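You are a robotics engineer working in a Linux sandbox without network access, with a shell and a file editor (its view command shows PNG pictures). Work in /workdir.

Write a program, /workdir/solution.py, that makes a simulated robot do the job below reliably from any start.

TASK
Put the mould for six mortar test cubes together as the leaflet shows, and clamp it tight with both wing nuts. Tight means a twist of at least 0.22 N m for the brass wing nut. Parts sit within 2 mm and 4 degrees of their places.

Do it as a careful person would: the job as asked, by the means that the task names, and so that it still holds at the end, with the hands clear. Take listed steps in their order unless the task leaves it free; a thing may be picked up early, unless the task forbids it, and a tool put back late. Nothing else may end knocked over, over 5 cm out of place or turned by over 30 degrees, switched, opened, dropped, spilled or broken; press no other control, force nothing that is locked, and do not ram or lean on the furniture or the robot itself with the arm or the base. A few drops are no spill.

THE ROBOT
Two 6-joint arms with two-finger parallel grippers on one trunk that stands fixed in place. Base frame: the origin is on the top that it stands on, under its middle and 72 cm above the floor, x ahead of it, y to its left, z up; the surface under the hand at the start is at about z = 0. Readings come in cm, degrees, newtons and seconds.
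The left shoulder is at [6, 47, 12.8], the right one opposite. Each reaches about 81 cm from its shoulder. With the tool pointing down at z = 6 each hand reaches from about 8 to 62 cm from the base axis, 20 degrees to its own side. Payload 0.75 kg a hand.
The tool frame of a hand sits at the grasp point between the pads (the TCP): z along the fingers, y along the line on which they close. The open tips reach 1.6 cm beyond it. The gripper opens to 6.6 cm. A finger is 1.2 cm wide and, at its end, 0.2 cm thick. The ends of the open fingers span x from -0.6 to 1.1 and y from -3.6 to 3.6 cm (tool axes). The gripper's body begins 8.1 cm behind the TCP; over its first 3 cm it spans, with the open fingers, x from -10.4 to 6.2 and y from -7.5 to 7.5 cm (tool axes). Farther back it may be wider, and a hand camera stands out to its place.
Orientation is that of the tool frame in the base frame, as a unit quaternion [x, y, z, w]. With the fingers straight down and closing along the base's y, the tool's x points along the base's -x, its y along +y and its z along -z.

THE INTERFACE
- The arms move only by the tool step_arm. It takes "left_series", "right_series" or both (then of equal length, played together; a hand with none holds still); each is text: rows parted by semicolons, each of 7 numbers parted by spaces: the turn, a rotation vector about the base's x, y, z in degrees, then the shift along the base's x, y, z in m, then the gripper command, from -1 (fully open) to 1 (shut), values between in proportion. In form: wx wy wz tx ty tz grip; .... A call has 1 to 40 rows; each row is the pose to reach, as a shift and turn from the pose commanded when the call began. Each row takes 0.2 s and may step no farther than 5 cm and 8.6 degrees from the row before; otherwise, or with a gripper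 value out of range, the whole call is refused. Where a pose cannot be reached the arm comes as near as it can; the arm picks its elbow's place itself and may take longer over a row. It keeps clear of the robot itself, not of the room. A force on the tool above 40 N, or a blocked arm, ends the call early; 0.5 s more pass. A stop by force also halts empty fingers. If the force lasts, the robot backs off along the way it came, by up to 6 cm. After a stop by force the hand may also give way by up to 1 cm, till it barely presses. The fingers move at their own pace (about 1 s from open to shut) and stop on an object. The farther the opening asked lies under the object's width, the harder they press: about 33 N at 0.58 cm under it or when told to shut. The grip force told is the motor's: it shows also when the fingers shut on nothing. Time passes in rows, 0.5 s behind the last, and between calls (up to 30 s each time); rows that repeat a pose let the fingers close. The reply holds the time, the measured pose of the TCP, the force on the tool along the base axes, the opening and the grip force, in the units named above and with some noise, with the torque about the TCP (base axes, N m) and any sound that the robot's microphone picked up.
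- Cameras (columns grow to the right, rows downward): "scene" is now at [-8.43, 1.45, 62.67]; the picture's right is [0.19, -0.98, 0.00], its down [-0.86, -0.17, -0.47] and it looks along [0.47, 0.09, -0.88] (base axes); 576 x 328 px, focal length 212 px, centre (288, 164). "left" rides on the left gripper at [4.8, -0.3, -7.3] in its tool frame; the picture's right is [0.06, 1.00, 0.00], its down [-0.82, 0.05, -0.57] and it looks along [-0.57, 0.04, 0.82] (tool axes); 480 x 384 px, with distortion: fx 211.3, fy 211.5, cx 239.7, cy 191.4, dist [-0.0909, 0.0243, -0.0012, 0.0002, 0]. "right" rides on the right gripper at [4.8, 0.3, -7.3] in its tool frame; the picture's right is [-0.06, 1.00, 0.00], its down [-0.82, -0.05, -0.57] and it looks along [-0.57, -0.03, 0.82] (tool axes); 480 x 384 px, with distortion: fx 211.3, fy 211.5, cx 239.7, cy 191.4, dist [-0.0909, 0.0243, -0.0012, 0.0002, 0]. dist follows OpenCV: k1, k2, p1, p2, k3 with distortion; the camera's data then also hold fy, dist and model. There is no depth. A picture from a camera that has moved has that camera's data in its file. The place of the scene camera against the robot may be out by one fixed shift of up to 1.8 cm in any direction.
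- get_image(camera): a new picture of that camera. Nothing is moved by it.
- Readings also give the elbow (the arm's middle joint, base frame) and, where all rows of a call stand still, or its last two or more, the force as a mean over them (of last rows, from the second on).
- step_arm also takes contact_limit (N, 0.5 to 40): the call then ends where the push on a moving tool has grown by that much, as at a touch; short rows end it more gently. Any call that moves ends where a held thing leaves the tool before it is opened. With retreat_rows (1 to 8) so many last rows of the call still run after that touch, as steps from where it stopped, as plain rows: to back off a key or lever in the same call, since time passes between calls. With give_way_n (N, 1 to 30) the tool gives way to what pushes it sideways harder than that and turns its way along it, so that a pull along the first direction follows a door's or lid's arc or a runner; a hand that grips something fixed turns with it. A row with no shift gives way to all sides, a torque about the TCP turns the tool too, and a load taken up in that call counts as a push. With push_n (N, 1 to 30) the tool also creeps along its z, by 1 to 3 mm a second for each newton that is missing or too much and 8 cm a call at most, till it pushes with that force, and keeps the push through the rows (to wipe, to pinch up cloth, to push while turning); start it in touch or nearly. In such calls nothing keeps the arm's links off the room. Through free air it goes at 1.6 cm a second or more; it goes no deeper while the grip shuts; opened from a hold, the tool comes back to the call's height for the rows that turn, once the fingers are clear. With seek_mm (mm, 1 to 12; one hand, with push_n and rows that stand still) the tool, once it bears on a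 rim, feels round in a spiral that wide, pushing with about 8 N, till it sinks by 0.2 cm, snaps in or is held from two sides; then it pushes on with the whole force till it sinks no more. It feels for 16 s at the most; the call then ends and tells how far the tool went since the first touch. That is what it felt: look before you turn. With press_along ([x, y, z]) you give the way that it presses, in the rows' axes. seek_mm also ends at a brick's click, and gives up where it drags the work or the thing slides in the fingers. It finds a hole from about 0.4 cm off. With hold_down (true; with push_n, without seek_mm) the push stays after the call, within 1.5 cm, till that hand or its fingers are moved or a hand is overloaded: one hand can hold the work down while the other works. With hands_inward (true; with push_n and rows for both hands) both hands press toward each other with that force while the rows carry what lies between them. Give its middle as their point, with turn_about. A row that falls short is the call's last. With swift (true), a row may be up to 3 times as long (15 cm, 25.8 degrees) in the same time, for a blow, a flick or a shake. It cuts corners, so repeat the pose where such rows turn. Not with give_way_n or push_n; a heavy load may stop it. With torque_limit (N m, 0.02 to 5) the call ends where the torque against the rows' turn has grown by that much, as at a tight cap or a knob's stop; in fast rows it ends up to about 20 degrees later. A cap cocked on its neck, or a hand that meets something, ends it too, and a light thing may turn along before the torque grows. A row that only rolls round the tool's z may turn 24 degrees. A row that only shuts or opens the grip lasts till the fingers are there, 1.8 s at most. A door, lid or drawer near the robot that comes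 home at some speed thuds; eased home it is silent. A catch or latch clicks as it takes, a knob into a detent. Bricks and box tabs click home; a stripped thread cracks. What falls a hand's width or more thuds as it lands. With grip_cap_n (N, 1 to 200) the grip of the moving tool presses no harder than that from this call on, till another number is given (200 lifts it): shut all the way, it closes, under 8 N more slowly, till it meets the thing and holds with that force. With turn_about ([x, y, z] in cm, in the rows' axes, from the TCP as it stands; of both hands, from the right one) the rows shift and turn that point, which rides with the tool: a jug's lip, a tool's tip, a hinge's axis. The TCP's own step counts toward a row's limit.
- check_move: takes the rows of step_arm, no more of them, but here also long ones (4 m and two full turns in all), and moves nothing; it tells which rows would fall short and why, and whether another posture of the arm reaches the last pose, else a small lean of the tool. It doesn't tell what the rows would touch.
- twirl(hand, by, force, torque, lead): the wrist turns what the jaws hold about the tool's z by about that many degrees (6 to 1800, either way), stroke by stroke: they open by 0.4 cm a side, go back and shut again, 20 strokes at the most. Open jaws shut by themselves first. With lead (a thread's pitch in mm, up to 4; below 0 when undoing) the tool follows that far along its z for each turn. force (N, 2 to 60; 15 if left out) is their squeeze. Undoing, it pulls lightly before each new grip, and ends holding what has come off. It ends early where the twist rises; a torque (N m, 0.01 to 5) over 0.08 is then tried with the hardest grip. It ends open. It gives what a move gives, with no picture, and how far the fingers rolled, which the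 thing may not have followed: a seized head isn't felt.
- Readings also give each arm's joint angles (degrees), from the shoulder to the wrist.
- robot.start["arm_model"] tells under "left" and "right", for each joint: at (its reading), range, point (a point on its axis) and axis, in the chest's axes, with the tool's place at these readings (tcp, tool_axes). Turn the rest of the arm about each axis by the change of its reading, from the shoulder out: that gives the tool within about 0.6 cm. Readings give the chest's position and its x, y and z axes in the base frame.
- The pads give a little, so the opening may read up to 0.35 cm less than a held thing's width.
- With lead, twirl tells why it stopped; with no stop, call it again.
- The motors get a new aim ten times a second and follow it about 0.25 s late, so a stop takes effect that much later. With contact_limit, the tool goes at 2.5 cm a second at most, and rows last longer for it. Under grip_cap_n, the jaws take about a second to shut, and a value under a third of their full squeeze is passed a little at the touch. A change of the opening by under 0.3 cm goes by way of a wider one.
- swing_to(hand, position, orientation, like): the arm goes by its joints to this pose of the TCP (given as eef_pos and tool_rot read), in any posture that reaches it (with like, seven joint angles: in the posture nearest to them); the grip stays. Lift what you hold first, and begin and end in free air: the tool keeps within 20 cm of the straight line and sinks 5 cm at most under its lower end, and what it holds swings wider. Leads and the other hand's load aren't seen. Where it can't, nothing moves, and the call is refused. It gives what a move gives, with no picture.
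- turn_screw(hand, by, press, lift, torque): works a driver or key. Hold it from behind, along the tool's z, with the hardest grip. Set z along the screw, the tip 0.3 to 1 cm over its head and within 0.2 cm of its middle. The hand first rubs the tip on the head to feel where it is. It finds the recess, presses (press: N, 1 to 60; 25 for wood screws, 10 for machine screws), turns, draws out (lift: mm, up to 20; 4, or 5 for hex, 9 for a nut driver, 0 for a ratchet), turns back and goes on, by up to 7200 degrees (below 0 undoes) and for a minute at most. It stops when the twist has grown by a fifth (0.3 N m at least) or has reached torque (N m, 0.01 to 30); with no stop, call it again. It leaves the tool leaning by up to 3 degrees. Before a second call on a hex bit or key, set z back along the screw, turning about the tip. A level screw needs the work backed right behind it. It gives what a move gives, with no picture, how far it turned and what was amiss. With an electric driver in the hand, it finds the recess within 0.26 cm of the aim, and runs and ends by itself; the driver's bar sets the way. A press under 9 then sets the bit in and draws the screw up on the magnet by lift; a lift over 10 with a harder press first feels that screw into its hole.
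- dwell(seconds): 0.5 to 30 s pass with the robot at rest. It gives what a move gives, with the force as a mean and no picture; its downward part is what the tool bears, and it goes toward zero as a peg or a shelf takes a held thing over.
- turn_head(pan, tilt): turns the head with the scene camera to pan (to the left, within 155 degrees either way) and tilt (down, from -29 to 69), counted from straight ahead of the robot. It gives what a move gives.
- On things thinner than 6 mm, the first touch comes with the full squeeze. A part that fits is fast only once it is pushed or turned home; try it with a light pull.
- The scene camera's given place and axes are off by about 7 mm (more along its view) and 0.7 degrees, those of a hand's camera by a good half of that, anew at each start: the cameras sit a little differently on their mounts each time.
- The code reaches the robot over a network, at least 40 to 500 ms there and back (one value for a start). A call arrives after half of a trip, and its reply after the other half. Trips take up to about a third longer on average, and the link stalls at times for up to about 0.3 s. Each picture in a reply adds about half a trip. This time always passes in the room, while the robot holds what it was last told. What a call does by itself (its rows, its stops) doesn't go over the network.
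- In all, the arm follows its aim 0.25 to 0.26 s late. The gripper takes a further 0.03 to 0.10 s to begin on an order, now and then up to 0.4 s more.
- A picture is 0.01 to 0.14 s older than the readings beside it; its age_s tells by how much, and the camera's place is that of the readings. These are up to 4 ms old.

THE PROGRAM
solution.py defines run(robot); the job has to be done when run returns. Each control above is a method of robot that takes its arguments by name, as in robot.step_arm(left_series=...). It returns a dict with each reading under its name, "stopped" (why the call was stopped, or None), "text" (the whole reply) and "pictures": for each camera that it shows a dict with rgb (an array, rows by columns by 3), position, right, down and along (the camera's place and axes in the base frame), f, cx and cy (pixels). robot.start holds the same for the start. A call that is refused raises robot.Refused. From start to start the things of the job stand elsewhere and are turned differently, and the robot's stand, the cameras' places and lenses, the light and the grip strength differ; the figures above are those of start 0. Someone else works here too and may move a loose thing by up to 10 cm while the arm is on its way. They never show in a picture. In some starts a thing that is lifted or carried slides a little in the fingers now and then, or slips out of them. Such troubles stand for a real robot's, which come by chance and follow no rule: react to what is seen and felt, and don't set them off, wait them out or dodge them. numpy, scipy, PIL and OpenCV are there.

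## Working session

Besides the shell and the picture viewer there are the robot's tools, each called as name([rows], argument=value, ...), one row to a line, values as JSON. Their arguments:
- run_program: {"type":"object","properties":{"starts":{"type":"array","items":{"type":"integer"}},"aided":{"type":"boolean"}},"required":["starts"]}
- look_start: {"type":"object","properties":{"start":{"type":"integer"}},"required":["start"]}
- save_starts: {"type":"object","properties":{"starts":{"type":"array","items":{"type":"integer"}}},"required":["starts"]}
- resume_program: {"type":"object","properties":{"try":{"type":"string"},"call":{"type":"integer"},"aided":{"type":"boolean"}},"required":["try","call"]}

Start 0 reads:
clock: 0.0
left_eef_pos: [32.09, 15.07, 23.16]
left_tool_rot: [0.001, 1.0, 0.003, -0.002]
left_contact_force: [1.2, 0.2, 0.4]
left_wrist_torque: [0.02, 0.03, 0.0]
left_opening: 6.62
left_grip_force: 0.0
left_joint angles: [50.8, 10.8, 0.0, 75.4, 0.0, 94.4, 50.7]
left_elbow: [13.22, 38.01, 41.07]
right_eef_pos: [33.46, -11.57, 23.01]
right_tool_rot: [0.0, 1.0, -0.005, -0.003]
right_contact_force: [-1.0, 0.5, 0.6]
right_wrist_torque: [0.0, 0.01, 0.02]
right_opening: 6.6
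right_grip_force: 0.1
right_joint angles: [52.2, 18.9, 0.0, 64.0, 0.0, 97.9, 52.1]
right_elbow: [15.44, -34.78, 39.33]
chest position: [0.01, 0.03, 12.8]
chest axes: [[1.0, -0.0004, 0.0], [0.0004, 1.0, 0.0], [0.0, 0.0, 1.0]]
head pan, tilt: [10.9, 61.7]
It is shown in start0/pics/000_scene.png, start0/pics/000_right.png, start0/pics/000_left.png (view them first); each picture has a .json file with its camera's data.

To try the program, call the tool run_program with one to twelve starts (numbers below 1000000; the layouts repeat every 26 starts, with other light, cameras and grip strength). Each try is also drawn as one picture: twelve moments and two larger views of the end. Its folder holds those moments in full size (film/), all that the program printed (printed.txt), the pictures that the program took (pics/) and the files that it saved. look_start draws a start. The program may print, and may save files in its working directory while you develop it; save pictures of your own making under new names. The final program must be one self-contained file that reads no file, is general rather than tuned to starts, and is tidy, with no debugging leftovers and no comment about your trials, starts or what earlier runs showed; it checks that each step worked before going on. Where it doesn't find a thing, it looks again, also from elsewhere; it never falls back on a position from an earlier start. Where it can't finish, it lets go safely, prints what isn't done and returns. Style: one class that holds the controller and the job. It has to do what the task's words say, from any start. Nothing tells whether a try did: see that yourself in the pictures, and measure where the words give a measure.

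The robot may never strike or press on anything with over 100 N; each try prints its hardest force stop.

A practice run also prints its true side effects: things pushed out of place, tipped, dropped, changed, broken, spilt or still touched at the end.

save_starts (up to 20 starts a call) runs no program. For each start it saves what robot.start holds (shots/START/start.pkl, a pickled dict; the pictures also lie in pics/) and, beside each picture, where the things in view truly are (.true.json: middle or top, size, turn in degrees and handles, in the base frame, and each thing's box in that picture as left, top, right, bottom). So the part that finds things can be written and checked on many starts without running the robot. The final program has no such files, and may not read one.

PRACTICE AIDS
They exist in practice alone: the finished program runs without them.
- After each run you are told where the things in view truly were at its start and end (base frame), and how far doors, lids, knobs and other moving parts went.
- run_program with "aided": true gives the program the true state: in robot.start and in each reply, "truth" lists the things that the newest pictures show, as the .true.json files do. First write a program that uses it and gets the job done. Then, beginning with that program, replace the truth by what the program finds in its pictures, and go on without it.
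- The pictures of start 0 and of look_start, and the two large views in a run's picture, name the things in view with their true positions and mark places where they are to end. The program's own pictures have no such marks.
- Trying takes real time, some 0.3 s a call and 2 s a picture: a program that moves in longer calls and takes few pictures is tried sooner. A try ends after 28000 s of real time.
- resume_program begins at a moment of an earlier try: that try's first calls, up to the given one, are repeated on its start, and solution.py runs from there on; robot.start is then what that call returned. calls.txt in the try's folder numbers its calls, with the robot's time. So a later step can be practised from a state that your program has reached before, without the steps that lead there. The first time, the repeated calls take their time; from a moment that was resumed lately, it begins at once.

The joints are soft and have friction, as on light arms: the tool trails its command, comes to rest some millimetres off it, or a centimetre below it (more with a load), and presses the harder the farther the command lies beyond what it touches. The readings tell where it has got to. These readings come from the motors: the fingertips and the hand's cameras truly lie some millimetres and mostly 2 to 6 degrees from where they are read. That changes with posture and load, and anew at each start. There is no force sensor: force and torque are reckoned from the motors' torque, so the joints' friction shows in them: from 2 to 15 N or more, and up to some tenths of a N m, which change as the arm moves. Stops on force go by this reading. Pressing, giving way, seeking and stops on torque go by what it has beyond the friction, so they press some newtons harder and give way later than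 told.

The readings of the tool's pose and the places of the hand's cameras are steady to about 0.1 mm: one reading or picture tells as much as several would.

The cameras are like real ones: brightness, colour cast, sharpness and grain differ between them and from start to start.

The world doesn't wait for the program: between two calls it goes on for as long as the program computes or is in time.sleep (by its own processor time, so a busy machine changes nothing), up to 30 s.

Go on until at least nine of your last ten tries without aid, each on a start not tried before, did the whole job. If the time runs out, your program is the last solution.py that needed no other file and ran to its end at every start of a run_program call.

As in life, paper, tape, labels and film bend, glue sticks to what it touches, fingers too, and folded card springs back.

```bash
cd /workdir; ls -laR . | head -50; nproc; free -g; python3 -c "import cv2, scipy, numpy; print(cv2.__version__, scipy.__version__, numpy.__version__)"; pip list 2>/dev/null
```

```text
.:
total 16
drwxr-xr-x  4 agent agent 4096 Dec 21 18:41 .
drwxr-xr-x 22 root  root  4096 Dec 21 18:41 ..
drwxr-xr-x  2 agent agent 4096 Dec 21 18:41 pics
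drwxr-xr-x  3 agent agent 4096 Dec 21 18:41 start0

./pics:
total 8
drwxr-xr-x 2 agent agent 4096 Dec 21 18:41 .
drwxr-xr-x 4 agent agent 4096 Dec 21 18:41 ..

./start0:
total 12
drwxr-xr-x 3 agent agent 4096 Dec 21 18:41 .
drwxr-xr-x 4 agent agent 4096 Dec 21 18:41 ..
drwxr-xr-x 2 agent agent 4096 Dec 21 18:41 pics

./start0/pics:
total 736
drwxr-xr-x 2 agent agent   4096 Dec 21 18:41 .
drwxr-xr-x 3 agent agent   4096 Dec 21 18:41 ..
-rw-r--r-- 1 agent agent    274 Jan  1  1970 000_left.json
-rw-r--r-- 1 agent agent 211088 Jan  1  1970 000_left.png
-rw-r--r-- 1 agent agent    277 Jan  1  1970 000_right.json
-rw-r--r-- 1 agent agent 214494 Jan  1  1970 000_right.png
-rw-r--r-- 1 agent agent    193 Jan  1  1970 000_scene.json
-rw-r--r-- 1 agent agent 302502 Jan  1  1970 000_scene.png
2
               total        used        free      shared  buff/cache   available
Mem:               3           0           3           0           0           3
Swap:              0           0           0
4.12.0 1.16.1 2.3.5
```

View /workdir/start0/pics/000_scene.png

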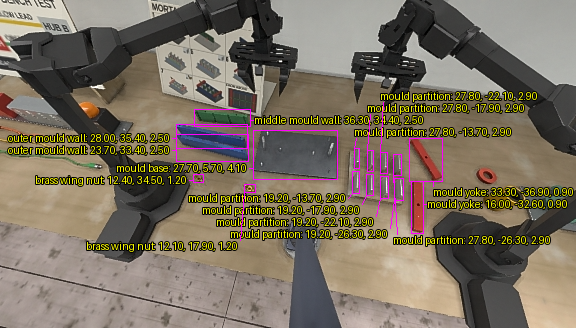

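View /workdir/start0/pics/000_right.png

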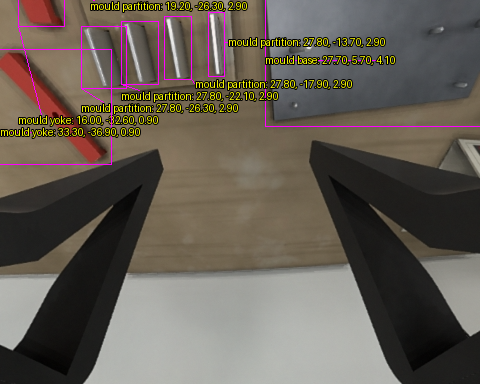

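View /workdir/start0/pics/000_left.png

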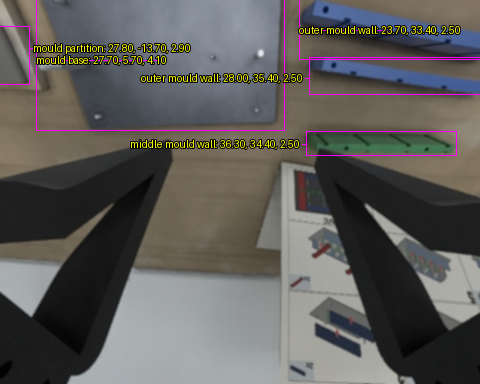

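save_starts(starts=[0,1,2,3,4,5,6,7,8,9,10,11,12,13,14,15,16,17,18,19])

```text
shots/0: start.pkl, pics/000_scene.true.json, pics/000_right.true.json, pics/000_left.true.json
shots/1: start.pkl, pics/000_scene.true.json, pics/000_right.true.json, pics/000_left.true.json
shots/2: start.pkl, pics/000_scene.true.json, pics/000_right.true.json, pics/000_left.true.json
shots/3: start.pkl, pics/000_scene.true.json, pics/000_right.true.json, pics/000_left.true.json
shots/4: start.pkl, pics/000_scene.true.json, pics/000_right.true.json, pics/000_left.true.json
shots/5: start.pkl, pics/000_scene.true.json, pics/000_right.true.json, pics/000_left.true.json
shots/6: start.pkl, pics/000_scene.true.json, pics/000_right.true.json, pics/000_left.true.json
shots/7: start.pkl, pics/000_scene.true.json, pics/000_right.true.json, pics/000_left.true.json
shots/8: start.pkl, pics/000_scene.true.json, pics/000_right.true.json, pics/000_left.true.json
shots/9: start.pkl, pics/000_scene.true.json, pics/000_right.true.json, pics/000_left.true.json
shots/10: start.pkl, pics/000_scene.true.json, pics/000_right.true.json, pics/000_left.true.json
shots/11: start.pkl, pics/000_scene.true.json, pics/000_right.true.json, pics/000_left.true.json
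shots/12: start.pkl, pics/000_scene.true.json, pics/000_right.true.json, pics/000_left.true.json
shots/13: start.pkl, pics/000_scene.true.json, pics/000_right.true.json, pics/000_left.true.json
shots/14: start.pkl, pics/000_scene.true.json, pics/000_right.true.json, pics/000_left.true.json
shots/15: start.pkl, pics/000_scene.true.json, pics/000_right.true.json, pics/000_left.true.json
shots/16: start.pkl, pics/000_scene.true.json, pics/000_right.true.json, pics/000_left.true.json
shots/17: start.pkl, pics/000_scene.true.json, pics/000_right.true.json, pics/000_left.true.json
shots/18: start.pkl, pics/000_scene.true.json, pics/000_right.true.json, pics/000_left.true.json
shots/19: start.pkl, pics/000_scene.true.json, pics/000_right.true.json, pics/000_left.true.json
```

save_starts(starts=[20,21,22,23,24,25,26,27,28,29,30,31,32,33,34,35,36,37,38,39])

```text
shots/20: start.pkl, pics/000_scene.true.json, pics/000_right.true.json, pics/000_left.true.json
shots/21: start.pkl, pics/000_scene.true.json, pics/000_right.true.json, pics/000_left.true.json
shots/22: start.pkl, pics/000_scene.true.json, pics/000_right.true.json, pics/000_left.true.json
shots/23: start.pkl, pics/000_scene.true.json, pics/000_right.true.json, pics/000_left.true.json
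shots/24: start.pkl, pics/000_scene.true.json, pics/000_right.true.json, pics/000_left.true.json
shots/25: start.pkl, pics/000_scene.true.json, pics/000_right.true.json, pics/000_left.true.json
shots/26: start.pkl, pics/000_scene.true.json, pics/000_right.true.json, pics/000_left.true.json
shots/27: start.pkl, pics/000_scene.true.json, pics/000_right.true.json, pics/000_left.true.json
shots/28: start.pkl, pics/000_scene.true.json, pics/000_right.true.json, pics/000_left.true.json
shots/29: start.pkl, pics/000_scene.true.json, pics/000_right.true.json, pics/000_left.true.json
shots/30: start.pkl, pics/000_scene.true.json, pics/000_right.true.json, pics/000_left.true.json
shots/31: start.pkl, pics/000_scene.true.json, pics/000_right.true.json, pics/000_left.true.json
shots/32: start.pkl, pics/000_scene.true.json, pics/000_right.true.json, pics/000_left.true.json
shots/33: start.pkl, pics/000_scene.true.json, pics/000_right.true.json, pics/000_left.true.json
shots/34: start.pkl, pics/000_scene.true.json, pics/000_right.true.json, pics/000_left.true.json
shots/35: start.pkl, pics/000_scene.true.json, pics/000_right.true.json, pics/000_left.true.json
shots/36: start.pkl, pics/000_scene.true.json, pics/000_right.true.json, pics/000_left.true.json
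shots/37: start.pkl, pics/000_scene.true.json, pics/000_right.true.json, pics/000_left.true.json
shots/38: start.pkl, pics/000_scene.true.json, pics/000_right.true.json, pics/000_left.true.json
shots/39: start.pkl, pics/000_scene.true.json, pics/000_right.true.json, pics/000_left.true.json
```

```bash
cd /workdir; cat start0/pics/*.json; ls -R shots | head -40
```

```text
{"position": [27.36, 14.72, 30.49], "right": [-0.0587, 0.9982, 0.0078], "down": [0.8206, 0.0437, 0.5698], "along": [0.5685, 0.0398, -0.8217], "f": 211.3, "cx": 239.7, "cy": 191.4, "fy": 211.5, "dist": [-0.0909, 0.0243, -0.0012, 0.0002, 0], "model": "radial", "age_s": 0.045}{"position": [28.69, -11.22, 30.35], "right": [0.0597, 0.9982, -0.0116], "down": [0.8214, -0.0425, 0.5688], "along": [0.5672, -0.0434, -0.8224], "f": 211.3, "cx": 239.7, "cy": 191.4, "fy": 211.5, "dist": [-0.0909, 0.0243, -0.0012, 0.0002, 0], "model": "radial", "age_s": 0.033}{"position": [-8.43, 1.45, 62.67], "right": [0.188, -0.9822, 0.0], "down": [-0.8645, -0.1655, -0.4746], "along": [0.4661, 0.0892, -0.8802], "f": 212.1, "cx": 288.0, "cy": 164.0, "age_s": 0.034}shots:
0
1
10
11
12
13
14
15
16
17
18
19
2
20
21
22
23
24
25
26
27
28
29
3
30
31
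32
33
34
35
36
37
38
39
4
5
6
7
8
```

```bash
cd /workdir; ls shots/0 shots/0/pics; cat shots/0/pics/000_scene.true.json; python3 -c "
import pickle
s=pickle.load(open('shots/0/start.pkl','rb'))
for k,v in s.items():
    if k=='pictures':
        for c,p in v.items(): print(c,{a:(b if a!='rgb' else b.shape) for a,b in p.items()})
    else: print(k,':',v)
"
```

```text
shots/0:
pics
start.pkl

shots/0/pics:
000_left.json
000_left.png
000_left.true.json
000_right.json
000_right.png
000_right.true.json
000_scene.json
000_scene.png
000_scene.true.json
{"time_s": 0.0, "things": [{"name": "mould base", "centre": [27.7, 5.7, 4.1], "size": [27.0, 16.4, 8.1], "yaw": -86.0, "tilt": 0, "foot_top_z": [0.0, 8.1], "box": [253, 130, 337, 179]}, {"name": "outer mould wall", "centre": [23.7, 33.4, 2.5], "size": [24.0, 1.2, 5.0], "yaw": -95.0, "tilt": 0, "foot_top_z": [0.0, 5.0], "box": [176, 134, 248, 161]}, {"name": "outer mould wall", "centre": [28.0, 35.4, 2.5], "size": [24.0, 1.2, 5.0], "yaw": -93.0, "tilt": 0, "foot_top_z": [0.0, 5.0], "box": [176, 124, 247, 148]}, {"name": "middle mould wall", "centre": [36.3, 34.4, 2.5], "size": [19.0, 1.2, 5.0], "yaw": -87.0, "tilt": 0, "foot_top_z": [0.0, 5.0], "box": [194, 109, 250, 126]}, {"name": "mould partition", "centre": [19.2, -13.7, 2.9], "size": [0.6, 5.5, 5.0], "yaw": -90.0, "tilt": 0, "foot_top_z": [0.4, 5.4], "box": [352, 171, 359, 193]}, {"name": "mould partition", "centre": [19.2, -17.9, 2.9], "size": [0.6, 5.5, 5.0], "yaw": -90.0, "tilt": 0, "foot_top_z": [0.4, 5.4], "box": [366, 174, 373, 195]}, {"name": "mould partition", "centre": [19.2, -22.1, 2.9], "size": [0.6, 5.5, 5.0], "yaw": -90.0, "tilt": 0, "foot_top_z": [0.4, 5.4], "box": [380, 176, 388, 198]}, {"name": "mould partition", "centre": [19.2, -26.3, 2.9], "size": [0.6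, 5.5, 5.0], "yaw": -90.0, "tilt": 0, "foot_top_z": [0.4, 5.4], "box": [394, 178, 403, 200]}, {"name": "mould partition", "centre": [27.8, -13.7, 2.9], "size": [0.6, 5.5, 5.0], "yaw": -90.0, "tilt": 0, "foot_top_z": [0.4, 5.4], "box": [354, 148, 359, 168]}, {"name": "mould partition", "centre": [27.8, -17.9, 2.9], "size": [0.6, 5.5, 5.0], "yaw": -90.0, "tilt": 0, "foot_top_z": [0.4, 5.4], "box": [367, 150, 373, 171]}, {"name": "mould partition", "centre": [27.8, -22.1, 2.9], "size": [0.6, 5.5, 5.0], "yaw": -90.0, "tilt": 0, "foot_top_z": [0.4, 5.4], "box": [380, 152, 387, 173]}, {"name": "mould partition", "centre": [27.8, -26.3, 2.9], "size": [0.6, 5.5, 5.0], "yaw": -90.0, "tilt": 0, "foot_top_z": [0.4, 5.4], "box": [393, 154, 401, 175]}, {"name": "mould yoke", "centre": [16.0, -32.6, 0.9], "size": [2.4, 15.2, 1.8], "yaw": -95.0, "tilt": 0, "foot_top_z": [0.0, 1.8], "box": [411, 181, 423, 233]}, {"name": "mould yoke", "centre": [33.3, -36.9, 0.9], "size": [2.4, 15.2, 1.8], "yaw": -66.0, "tilt": 0, "foot_top_z": [0.0, 1.8], "box": [409, 138, 442, 181]}, {"name": "brass wing nut", "centre": [12.1, 17.9, 1.2], "size": [4.0, 1.6, 2.3], "yaw": -114.0, "tilt": 0, "foot_top_z": [0.0, 2.3], "box": [244, 184, 255, 192]}, {"name": "brass wing nut", "centre": [12.4, 34.5, 1.2], "size": [4.0, 1.6, 2.3], "yaw": -118.0, "tilt": 0, "foot_top_z": [0.0, 2.3], "box": [193, 174, 203, 182]}]}stopped : None
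text : clock: 0.0
left_eef_pos: [32.09, 15.07, 23.16]
left_tool_rot: [0.001, 1.0, 0.003, -0.002]
left_contact_force: [1.2, 0.2, 0.4]
left_wrist_torque: [0.02, 0.03, 0.0]
left_opening: 6.62
left_grip_force: 0.0
left_joint angles: [50.8, 10.8, 0.0, 75.4, 0.0, 94.4, 50.7]
left_elbow: [13.22, 38.01, 41.07]
right_eef_pos: [33.46, -11.57, 23.01]
right_tool_rot: [0.0, 1.0, -0.005, -0.003]
right_contact_force: [-1.0, 0.5, 0.6]
right_wrist_torque: [0.0, 0.01, 0.02]
right_opening: 6.6
right_grip_force: 0.1
right_joint angles: [52.2, 18.9, 0.0, 64.0, 0.0, 97.9, 52.1]
right_elbow: [15.44, -34.78, 39.33]
chest position: [0.01, 0.03, 12.8]
chest axes: [[1.0, -0.0004, 0.0], [0.0004, 1.0, 0.0], [0.0, 0.0, 1.0]]
head pan, tilt: [10.9, 61.7]
clock : 0.0
left_eef_pos : [32.09, 15.07, 23.16]
left_tool_rot : [0.001, 1.0, 0.003, -0.002]
left_contact_force : [1.2, 0.2, 0.4]
left_wrist_torque : [0.02, 0.03, 0.0]
left_opening : 6.62
left_grip_force : 0.0
left_joint angles : [50.8, 10.8, 0.0, 75.4, 0.0, 94.4, 50.7]
left_elbow : [13.22, 38.01, 41.07]
right_eef_pos : [33.46, -11.57, 23.01]
right_tool_rot : [0.0, 1.0, -0.005, -0.003]
right_contact_force : [-1.0, 0.5, 0.6]
right_wrist_torque : [0.0, 0.01, 0.02]
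right_opening : 6.6
right_grip_force : 0.1
right_joint angles : [52.2, 18.9, 0.0, 64.0, 0.0, 97.9, 52.1]
right_elbow : [15.44, -34.78, 39.33]
chest position : [0.01, 0.03, 12.8]
chest axes : [[1.0, -0.0004, 0.0], [0.0004, 1.0, 0.0], [0.0, 0.0, 1.0]]
head pan, tilt : [10.9, 61.7]
scene {'position': array([-8.43,  1.45, 62.67]), 'right': array([ 0.188 , -0.9822,  0.    ]), 'down': array([-0.8645, -0.1655, -0.4746]), 'along': array([ 0.4661,  0.0892, -0.8802]), 'f': 212.1, 'cx': 288.0, 'cy': 164.0, 'age_s': 0.034, 'rgb': (328, 576, 3)}
right {'position': array([ 28.69, -11.22,  30.35]), 'right': array([ 0.0597,  0.9982, -0.0116]), 'down': array([ 0.8214, -0.0425,  0.5688]), 'along': array([ 0.5672, -0.0434, -0.8224]), 'f': 211.3, 'cx': 239.7, 'cy': 191.4, 'fy': 211.5, 'dist': array([-0.0909,  0.0243, -0.0012,  0.0002,  0.    ]), 'model': 'radial', 'age_s': 0.033, 'rgb': (384, 480, 3)}
left {'position': array([27.36, 14.72, 30.49]), 'right': array([-0.0587,  0.9982,  0.0078]), 'down': array([0.8206, 0.0437, 0.5698]), 'along': array([ 0.5685,  0.0398, -0.8217]), 'f': 211.3, 'cx': 239.7, 'cy': 191.4, 'fy': 211.5, 'dist': array([-0.0909,  0.0243, -0.0012,  0.0002,  0.    ]), 'model': 'radial', 'age_s': 0.045, 'rgb': (384, 480, 3)}
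arm_model : {'left': {'at': [50.75, 10.82, 0.0, 75.38, 0.01, 94.37, 50.67], 'range': [[-175.0, 175.0], [-104.0, 70.0], [0.0, 0.0], [2.0, 178.0], [-175.0, 175.0], [-105.0, 126.0], [-175.0, 175.0]], 'point': [[6.0, 47.0, -4.8], [6.0, 47.0, 0.0], [6.0, 47.0, 0.0], [13.26, 38.11, 28.35], [25.89, 22.65, 29.68], [32.2, 14.93, 30.34], [32.14, 15.01, 19.87]], 'axis': [[0.0, 0.0, -1.0], [0.7744, 0.6327, 0.0], [0.0, 0.0, 0.0], [0.7744, 0.6327, 0.0], [-0.6313, 0.7727, -0.0662], [0.7744, 0.6327, -0.0002], [0.0064, -0.0076, 1.0]], 'slides': [False, False, False, False, False, False, False], 'tcp': [32.08, 15.08, 10.37], 'tool_axes': [[-1.0, 0.0007, 0.0056], [0.0008, 1.0, 0.0076], [-0.0056, 0.0076, -1.0]]}, 'right': {'at': [52.23, 18.88, 0.0, 64.0, -0.01, 97.87, 52.14], 'range': [[-175.0, 175.0], [-104.0, 70.0], [0.0, 0.0], [2.0, 178.0], [-175.0, 175.0], [-105.0, 126.0], [-175.0, 175.0]], 'point': [[6.0, -47.0, -4.8], [6.0, -47.0, 0.0], [6.0, -47.0, 0.0], [15.4, -34.87, 26.46], [27.55, -19.18, 28.94], [33.63, -11.34, 30.18], [33.55, -11.45, 19.71]], 'axis': [[0.0, 0.0, 1.0], [-0.7905, 0.6125, 0.0], [0.0, 0.0, 0.0], [-0.7905, 0.6125, 0.0], [0.6078, 0.7844, 0.124], [-0.7905, 0.6125, -0.0002], [-0.0079, -0.0105, -0.9999]], 'slides': [False, False, False, False, False, False, False], 'tcp': [33.48, -11.55, 10.21], 'tool_axes': [[-1.0, -0.0007, 0.0071], [-0.0007, 0.9999, -0.0105], [-0.0071, -0.0105, -0.9999]]}}
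```

```bash
cd /workdir; python3 -c "
import cv2,numpy as np
im=cv2.imread('shots/0/pics/000_scene.png')
cv2.imwrite('pics/a.png',cv2.resize(im[0:260,120:480],None,fx=4,fy=4,interpolation=cv2.INTER_CUBIC))
ims=[cv2.imread(f'shots/{i}/pics/000_scene.png') for i in range(1,13)]
cv2.imwrite('pics/b.png',np.vstack([np.hstack(ims[i:i+3]) for i in range(0,12,3)]))
"
```

```text
(no output)
```

View /workdir/pics/a.png

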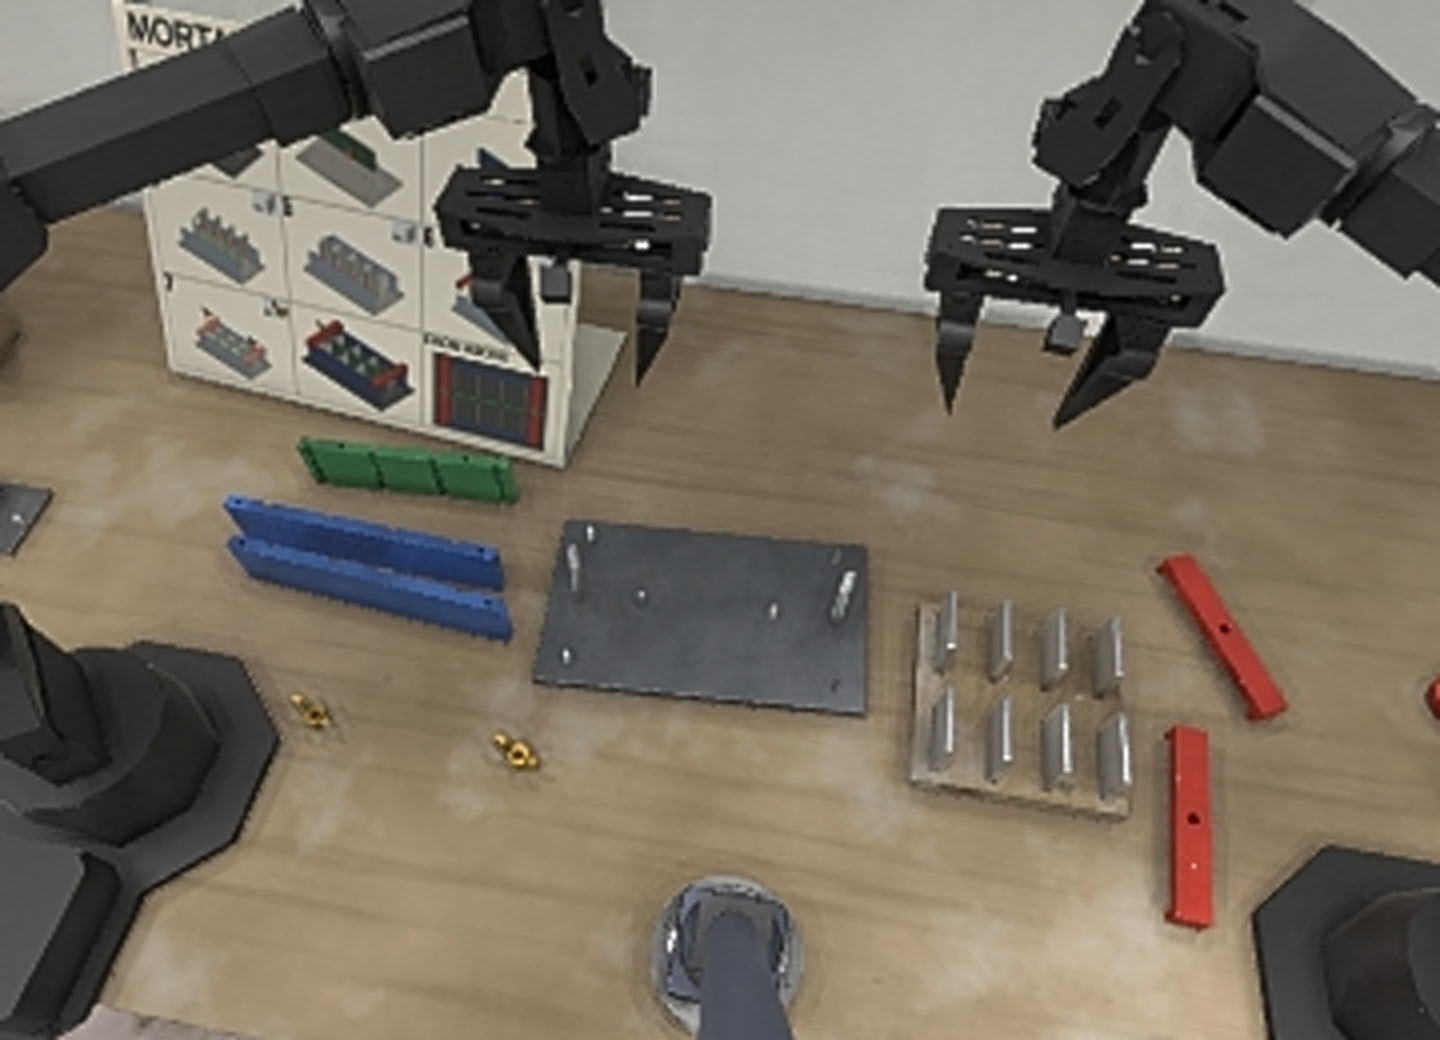

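View /workdir/pics/b.png

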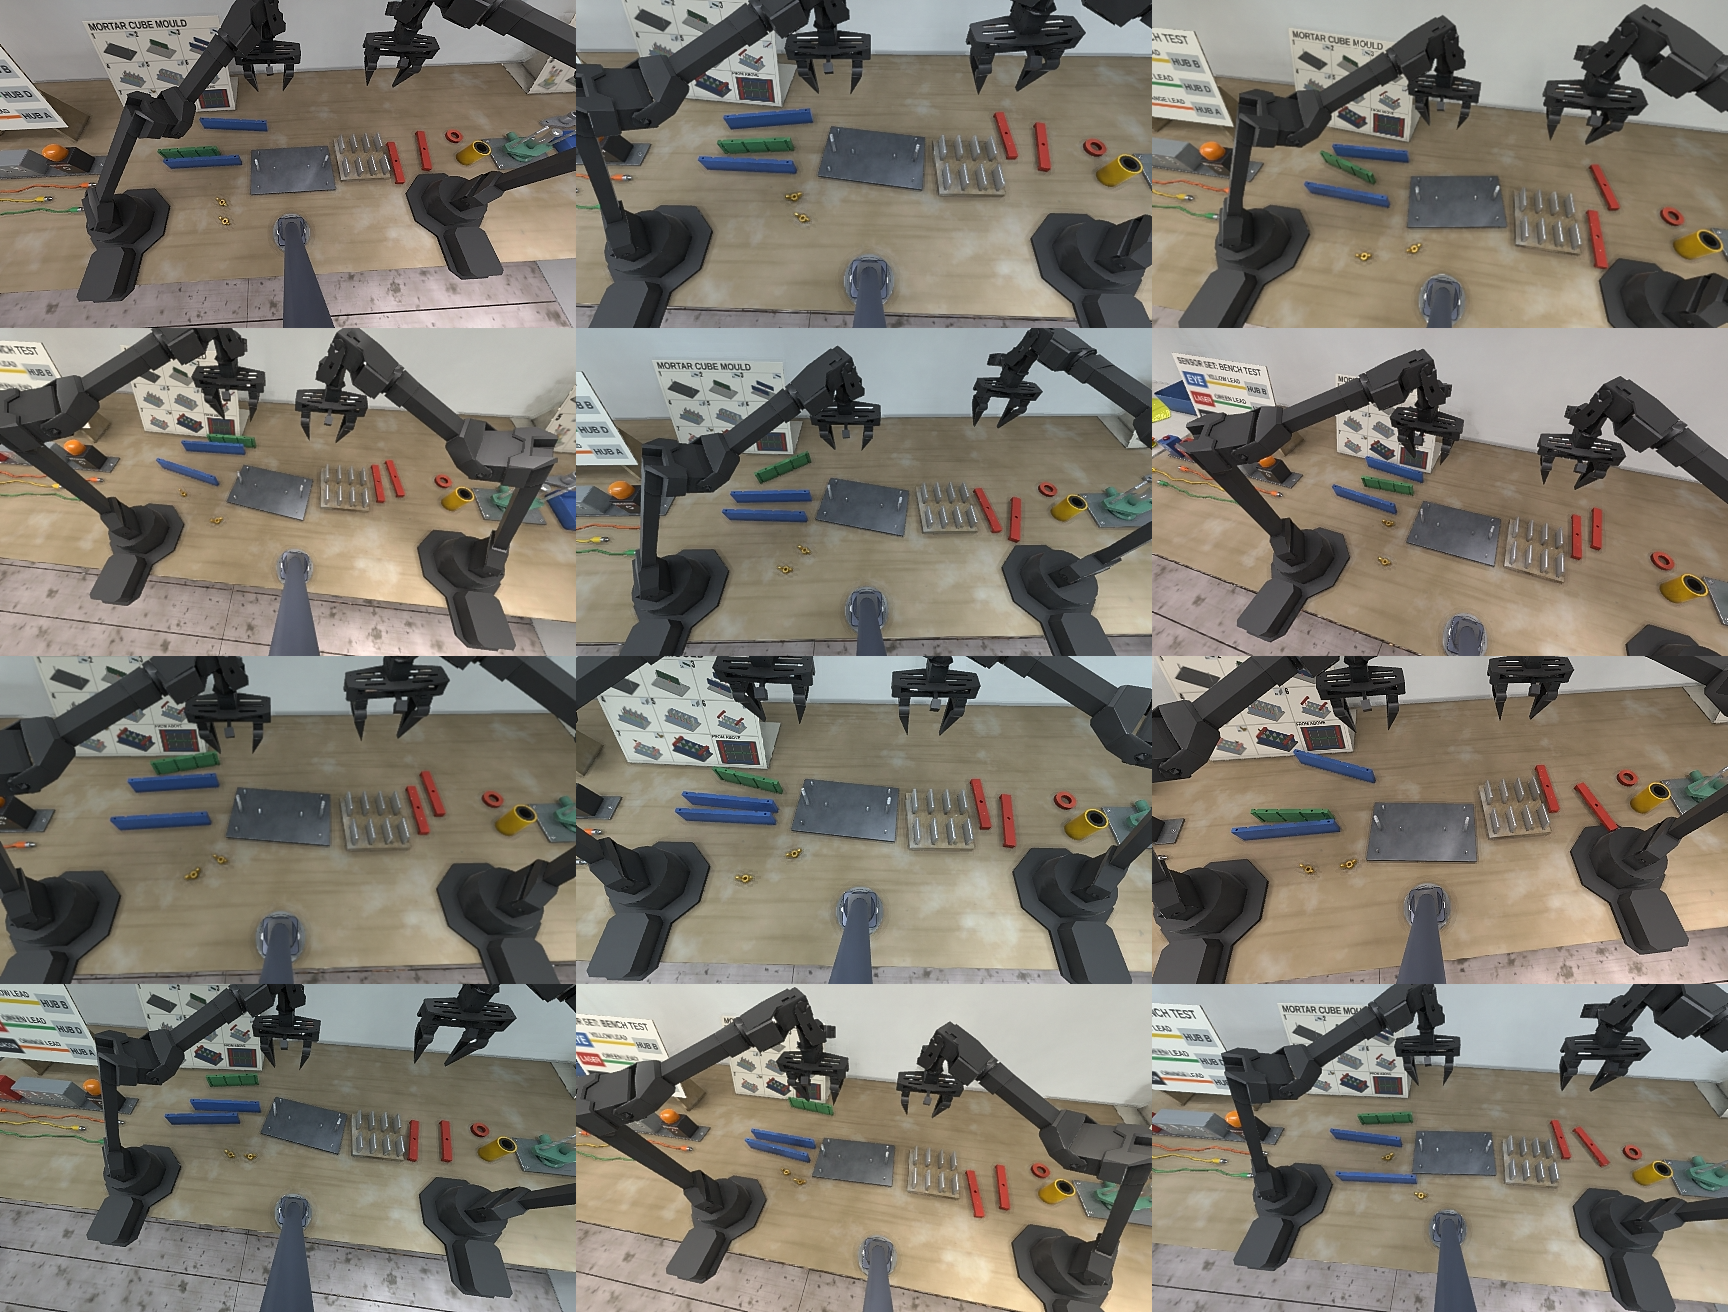

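```bash
cd /workdir; python3 -c "
import json,pickle
for i in range(28):
    t=json.load(open(f'shots/{i}/pics/000_scene.true.json'))['things']
    s=pickle.load(open(f'shots/{i}/start.pkl','rb'))
    out=[]
    parts=[x for x in t if 'partition' in x['name']]
    for x in t:
        if 'partition' in x['name']: continue
        out.append('%s(%.0f,%.0f,%.0f)'%({'mould base':'B','outer mould wall':'O','middle mould wall':'M','mould yoke':'Y','brass wing nut':'N'}.get(x['name'],x['name']),x['centre'][0],x['centre'][1],x['yaw']))
    import numpy as np
    c=np.mean([p['centre'] for p in parts],0)
    print(i,' '.join(out),'R%d(%.0f,%.0f,%s)'%(len(parts),c[0],c[1],sorted(set(p['yaw'] for p in parts))), 'f%.0f'%s['pictures']['scene']['f'], np.round(s['pictures']['scene']['position']), s['arm_model']['left']['point'][1], set(tuple(x['size']) for x in t) if i==0 else '')
"
```

```text
0 B(28,6,-86) O(24,33,-95) O(28,35,-93) M(36,34,-87) Y(16,-33,-95) Y(33,-37,-66) N(12,18,-114) N(12,34,-118) R8(24,-20,[-90.0]) f212 [-8.  1. 63.] [6.0, 47.0, 0.0] {(19.0, 1.2, 5.0), (24.0, 1.2, 5.0), (27.0, 16.4, 8.1), (0.6, 5.5, 5.0), (2.4, 15.2, 1.8), (4.0, 1.6, 2.3)}
1 B(21,-1,-90) O(24,28,-90) O(39,18,-97) M(28,33,-89) Y(21,-36,-94) Y(25,-48,-101) N(10,21,-127) N(5,19,-126) R8(24,-25,[-90.0]) f200 [-8. -0. 62.] [6.0, 47.0, 0.0] 
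2 B(32,-1,-97) O(27,32,-92) O(42,29,-83) M(33,31,-86) Y(39,-38,-89) Y(36,-47,-102) N(14,16,-112) N(19,19,-76) R8(28,-25,[-90.0]) f272 [-8.  0. 63.] [6.0, 47.0, 0.0] 
3 B(26,-0,-81) O(22,30,-92) O(37,28,-88) M(31,34,-107) Y(21,-38,-94) Y(38,-44,-80) N(10,9,-56) N(7,20,-82) R8(24,-25,[-90.0]) f238 [-7.  1. 64.] [6.0, 47.0, 0.0] 
4 B(26,10,-99) O(42,35,-89) O(29,42,-104) M(46,29,-90) Y(32,-27,-88) Y(35,-34,-82) N(12,26,-73) N(21,41,-127) R8(28,-15,[-90.0]) f202 [-8.  1. 63.] [6.0, 47.0, 0.0] 
5 B(30,0,-103) O(26,30,-93) O(33,29,-89) M(45,28,-60) Y(28,-38,-84) Y(25,-46,-113) N(16,17,-118) N(10,21,-99) R8(28,-25,[-90.0]) f230 [-7. -0. 64.] [6.0, 47.0, 0.0] 
6 B(28,9,-89) O(30,42,-94) O(46,38,-95) M(38,37,-86) Y(37,-28,-94) Y(42,-34,-98) N(24,30,-84) N(12,26,-95) R8(28,-15,[-90.0]) f224 [-7.  3. 64.] [6.0, 47.0, 0.0] 
7 B(31,-0,-96) O(29,30,-87) O(42,30,-86) M(49,28,-78) Y(32,-38,-91) Y(38,-44,-90) N(18,15,-113) N(15,21,-52) R8(28,-25,[-90.0]) f268 [-8. -0. 63.] [6.0, 47.0, 0.0] 
8 B(27,4,-96) O(23,35,-92) O(27,35,-95) M(34,32,-104) Y(29,-32,-89) Y(24,-38,-99) N(14,16,-67) N(7,27,-87) R8(24,-20,[-90.0]) f261 [-8.  0. 63.] [6.0, 47.0, 0.0] 
9 B(20,-0,-97) O(22,33,-90) O(42,23,-114) M(26,32,-95) Y(29,-36,-91) Y(22,-48,-75) N(12,18,-73) N(12,28,-121) R8(24,-25,[-90.0]) f258 [-8. -1. 63.] [6.0, 47.0, 0.0] 
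10 B(31,-1,-100) O(27,34,-82) O(34,28,-86) M(46,28,-80) Y(28,-37,-100) Y(30,-48,-99) N(16,22,-116) N(16,16,-85) R8(28,-25,[-90.0]) f206 [-9.  1. 62.] [6.0, 47.0, 0.0] 
11 B(29,12,-88) O(28,40,-96) O(33,39,-92) M(51,35,-96) Y(23,-28,-85) Y(27,-37,-94) N(18,28,-91) N(20,34,-108) R8(28,-15,[-90.0]) f208 [-8.  2. 63.] [6.0, 47.0, 0.0] 
12 B(25,-0,-86) O(13,22,-87) O(27,30,-93) M(36,25,-82) Y(34,-37,-85) Y(32,-47,-67) N(9,9,-94) N(21,21,-60) R8(24,-25,[-90.0]) f202 [-8.  1. 63.] [6.0, 47.0, 0.0] 
13 B(23,0,-104) O(22,30,-92) O(39,21,-103) M(30,30,-105) Y(31,-38,-97) Y(26,-43,-96) N(11,19,-93) N(6,21,-113) R8(24,-25,[-90.0]) f268 [-9. -0. 62.] [6.0, 47.0, 0.0] 
14 B(30,1,-91) O(26,30,-93) O(34,30,-89) M(45,30,-69) Y(36,-36,-87) Y(25,-47,-63) N(18,20,-86) N(16,27,-104) R8(28,-25,[-90.0]) f249 [-8. -1. 63.] [6.0, 47.0, 0.0] 
15 B(26,14,-94) O(25,47,-90) O(41,41,-79) M(32,46,-94) Y(38,-24,-93) Y(18,-31,-52) N(13,24,-69) N(4,31,-65) R8(24,-10,[-90.0]) f215 [-9.  3. 62.] [6.0, 47.0, 0.0] 
16 B(22,6,-87) O(24,38,-98) O(40,25,-92) M(34,34,-104) Y(22,-32,-98) Y(36,-39,-90) N(10,25,-113) N(16,26,-121) R8(24,-20,[-90.0]) f212 [-9.  1. 62.] [6.0, 47.0, 0.0] 
17 B(25,10,-99) O(29,38,-87) O(46,30,-76) M(38,43,-88) Y(28,-28,-92) Y(33,-38,-74) N(14,31,-70) N(9,24,-100) R8(28,-15,[-90.0]) f198 [-7.  2. 65.] [6.0, 47.0, 0.0] 
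18 B(24,0,-95) O(25,28,-90) O(30,32,-77) M(44,31,-57) Y(33,-38,-95) Y(33,-46,-93) N(17,20,-105) N(14,30,-118) R8(28,-25,[-90.0]) f202 [-9. -1. 62.] [6.0, 47.0, 0.0] 
19 B(21,4,-82) O(23,37,-93) O(40,27,-99) M(29,37,-98) Y(31,-32,-82) Y(36,-42,-56) N(11,27,-88) N(7,20,-69) R8(24,-20,[-90.0]) f241 [-8.  0. 63.] [6.0, 47.0, 0.0] 
20 B(26,-0,-81) O(23,30,-84) O(37,28,-87) M(29,31,-89) Y(26,-37,-78) Y(37,-46,-104) N(7,16,-85) N(17,20,-94) R8(24,-25,[-90.0]) f252 [-8.  1. 63.] [6.0, 47.0, 0.0] 
21 B(30,-1,-91) O(30,30,-88) O(42,29,-86) M(37,27,-87) Y(30,-38,-89) Y(36,-45,-109) N(14,8,-108) N(14,22,-60) R8(28,-25,[-90.0]) f222 [-8. -0. 63.] [6.0, 47.0, 0.0] 
22 B(31,-0,-95) O(17,25,-100) O(28,33,-77) M(35,34,-90) Y(29,-37,-95) Y(46,-31,-77) N(32,18,-115) N(22,28,-84) R8(28,-25,[-90.0]) f261 [-8.  2. 64.] [6.0, 47.0, 0.0] 
23 B(30,-1,-97) O(28,31,-99) O(34,34,-87) M(40,26,-92) Y(30,-36,-87) Y(38,-44,-79) N(12,8,-58) N(14,25,-93) R8(28,-25,[-90.0]) f206 [-8. -0. 63.] [6.0, 47.0, 0.0] 
24 B(26,11,-85) O(26,40,-86) O(35,40,-90) M(48,36,-99) Y(27,-28,-94) Y(21,-36,-109) N(19,29,-99) N(19,40,-120) R8(28,-15,[-90.0]) f262 [-8.  1. 63.] [6.0, 47.0, 0.0] 
25 B(27,1,-82) O(28,32,-86) O(43,30,-90) M(47,28,-83) Y(27,-37,-85) Y(25,-44,-94) N(18,21,-111) N(10,23,-111) R8(28,-25,[-90.0]) f236 [-8.  1. 63.] [6.0, 47.0, 0.0] 
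26 B(28,6,-86) O(24,33,-95) O(28,35,-93) M(36,34,-87) Y(16,-33,-95) Y(33,-37,-66) N(12,18,-114) N(12,34,-118) R8(24,-20,[-90.0]) f218 [-8.  1. 63.] [6.0, 47.0, 0.0] 
27 B(21,-1,-90) O(24,28,-90) O(39,18,-97) M(28,33,-89) Y(21,-36,-94) Y(25,-48,-101) N(10,21,-127) N(5,19,-126) R8(24,-25,[-90.0]) f209 [-8.  1. 63.] [6.0, 47.0, 0.0] 
```

```bash
mkdir -p /workdir/dev; cd /workdir; cat > solution.py <<'EOF'
import numpy as np, pickle, os, sys, time
from scipy.spatial.transform import Rotation as R
DOWN=R.from_quat([0,1,0,0])
def run(robot):
    print(os.getcwd(), os.listdir('.'), [a for a in dir(robot) if not a.startswith('__')])
    print(os.path.exists('/workdir/dev'))
    s=robot.start
    print(s.get('truth'))
    cmd={h:[np.array(s[h+'_eef_pos']),R.from_quat(s[h+'_tool_rot'])] for h in('left','right')}
    def move(h,p,r,g=-1):
        p=np.array(p,float)
        dp=p-cmd[h][0]; w=(r*cmd[h][1].inv()).as_rotvec(degrees=True)
        n=int(max(np.linalg.norm(dp)/2.5,np.linalg.norm(w)/6))+1
        rows=[np.r_[w*k/n,dp/100*k/n,g] for k in range(1,n+1)]+[np.r_[w,dp/100,g]]
        t=time.time()
        o=robot.step_arm(**{h+'_series':';'.join(' '.join('%.5f'%v for v in r_) for r_ in rows)})
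        cmd[h]=[p,r]
        print(p,r.as_quat().round(3),time.time()-t,list(o['pictures']));print(o['text'])
        return o
    def ori(yaw,pitch): return R.from_euler('z',yaw,degrees=True)*R.from_euler('y',-pitch,degrees=True)*DOWN
    move('left',[30,25,25],ori(0,0))
    move('left',[33,42,28],ori(0,35))
    o=robot.get_image(camera='left'); print(o.keys(),o['text'])
    move('left',[38,48,30],ori(0,40))
    robot.get_image(camera='left')
    move('left',[38,48,18],ori(0,40))
    robot.get_image(camera='left')
    move('left',[38,35,18],ori(0,40))
    robot.get_image(camera='left')
    move('left',[38,35,30],ori(0,40))
    robot.get_image(camera='left')
    move('left',[25,25,25],ori(0,0))
    o=robot.turn_head(pan=38,tilt=38); print(o['text'])
    robot.get_image(camera='scene')
EOF
```

```text
(no output)
```

run_program(starts=[0], aided=true)

```text
start 0: the program ran to its end; ended at 16 s after 14 calls; force stops 0; side effects: none; picture: runs/003_start0/film.png
truly, at the start (base frame, cm): mould base middle [27.7, 5.7, 4.1], turned -86.0 degrees; outer mould wall middle [23.7, 33.4, 2.5], turned -95.0 degrees; outer mould wall middle [28.0, 35.4, 2.5], turned -93.0 degrees; middle mould wall middle [36.3, 34.4, 2.5], turned -87.0 degrees; mould partition middle [19.2, -13.7, 2.9], turned -90.0 degrees; mould partition middle [19.2, -17.9, 2.9], turned -90.0 degrees; mould partition middle [19.2, -22.1, 2.9], turned -90.0 degrees; mould partition middle [19.2, -26.3, 2.9], turned -90.0 degrees; mould partition middle [27.8, -13.7, 2.9], turned -90.0 degrees; mould partition middle [27.8, -17.9, 2.9], turned -90.0 degrees; mould partition middle [27.8, -22.1, 2.9], turned -90.0 degrees; mould partition middle [27.8, -26.3, 2.9],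 turned -90.0 degrees; mould yoke middle [16.0, -32.6, 0.9], turned -95.0 degrees; mould yoke middle [33.3, -36.9, 0.9], turned -66.0 degrees; brass wing nut middle [12.1, 17.9, 1.2], turned -114.0 degrees; brass wing nut middle [12.4, 34.5, 1.2], turned -118.0 degrees
truly, at the end (base frame, cm): mould base middle [27.7, 5.7, 4.1], turned -86.0 degrees; outer mould wall middle [23.7, 33.4, 2.5], turned -95.0 degrees; outer mould wall middle [28.0, 35.4, 2.5], turned -93.0 degrees; middle mould wall middle [36.3, 34.4, 2.5], turned -87.0 degrees; mould partition middle [27.8, -13.7, 2.9], turned -90.0 degrees; mould partition middle [27.8, -17.9, 2.9], turned -90.0 degrees; mould partition middle [27.8, -22.1, 2.9], turned -90.0 degrees; mould partition middle [27.8, -26.3, 2.9], turned -90.0 degrees; mould yoke middle [16.0, -32.6, 0.9], turned -95.0 degrees; mould yoke middle [33.3, -36.9, 0.9], turned -66.0 degrees; brass wing nut middle [12.1, 17.9, 1.2], turned -114.0 degrees; brass wing nut middle [12.4, 34.5, 1.2], turned -118.0 degrees; mould leaflet middle [53.0, 41.3, 13.3], turned -97.0 degrees
], [0.0, 1.0, 0.0], [0.0, 0.0, 1.0]]
head pan, tilt: [10.9, 61.7]
[38. 35. 30.] [0.    0.94  0.    0.342] 1.6015329360961914 []
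clock: 12.0
left_eef_pos: [38.07, 34.98, 29.67]
left_tool_rot: [0.006, 0.942, -0.001, 0.335]
left_contact_force: [0.8, -0.6, -8.2]
left_wrist_torque: [-0.14, -0.35, -0.16]
left_opening: 6.62
left_grip_force: 0.0
left_joint angles: [31.4, -24.5, 0.0, 109.5, -21.5, 61.9, 35.1]
left_elbow: [0.14, 50.8, 42.48]
right_eef_pos: [33.48, -11.55, 22.99]
right_tool_rot: [0.0, 1.0, -0.004, -0.003]
right_contact_force: [0.4, 0.2, 0.4]
right_wrist_torque: [-0.18, 0.08, -0.03]
right_opening: 6.6
right_grip_force: 0.0
right_joint angles: [52.2, 18.9, 0.0, 64.0, 0.0, 97.8, 52.1]
right_elbow: [15.44, -34.78, 39.33]
left joints allow a turn about the tool's z of: [210.0, -140.0]
chest position: [0.01, 0.03, 12.8]
chest axes: [[1.0, 0.0, 0.0], [0.0, 1.0, 0.0], [0.0, 0.0, 1.0]]
head pan, tilt: [10.9, 61.7]
[25. 25. 25.] [0. 1. 0. 0.] 1.4150099754333496 []
clock: 14.4
left_eef_pos: [24.87, 25.34, 25.46]
left_tool_rot: [-0.002, 1.0, -0.004, 0.005]
left_contact_force: [-5.1, 8.9, -8.0]
left_wrist_torque: [-0.29, -0.38, 0.0]
left_opening: 6.62
left_grip_force: 0.0
left_joint angles: [49.1, -13.9, 0.0, 100.0, -0.2, 93.3, 49.2]
left_elbow: [4.95, 48.13, 43.04]
right_eef_pos: [33.48, -11.55, 22.99]
right_tool_rot: [0.0, 1.0, -0.004, -0.003]
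right_contact_force: [0.3, 0.0, 0.0]
right_wrist_torque: [-0.14, 0.05, -0.02]
right_opening: 6.6
right_grip_force: 0.0
right_joint angles: [52.2, 18.9, 0.0, 64.0, 0.0, 97.8, 52.1]
right_elbow: [15.44, -34.78, 39.33]
left joints allow a turn about the tool's z of: [220.0, -120.0]
chest position: [0.01, 0.03, 12.8]
chest axes: [[1.0, 0.0, 0.0], [0.0, 1.0, 0.0], [0.0, 0.0, 1.0]]
head pan, tilt: [10.9, 61.7]
clock: 15.8
left_eef_pos: [24.87, 25.32, 25.49]
left_tool_rot: [-0.002, 1.0, -0.004, 0.005]
left_contact_force: [-5.5, 8.9, -7.5]
left_wrist_torque: [-0.27, -0.36, -0.06]
left_opening: 6.62
left_grip_force: 0.0
left_joint angles: [49.1, -13.9, 0.0, 99.9, -0.1, 93.3, 49.2]
left_elbow: [4.95, 48.13, 43.04]
right_eef_pos: [33.48, -11.54, 22.99]
right_tool_rot: [0.0, 1.0, -0.004, -0.003]
right_contact_force: [0.8, 1.4, 0.6]
right_wrist_torque: [-0.14, 0.06, -0.03]
right_opening: 6.6
right_grip_force: 0.0
right_joint angles: [52.2, 18.9, 0.0, 64.1, 0.0, 97.7, 52.1]
right_elbow: [15.44, -34.78, 39.33]
chest position: [0.01, 0.03, 12.8]
chest axes: [[1.0, 0.0, 0.0], [0.0, 1.0, 0.0], [0.0, 0.0, 1.0]]
head pan, tilt: [38.1, 38.0]
```

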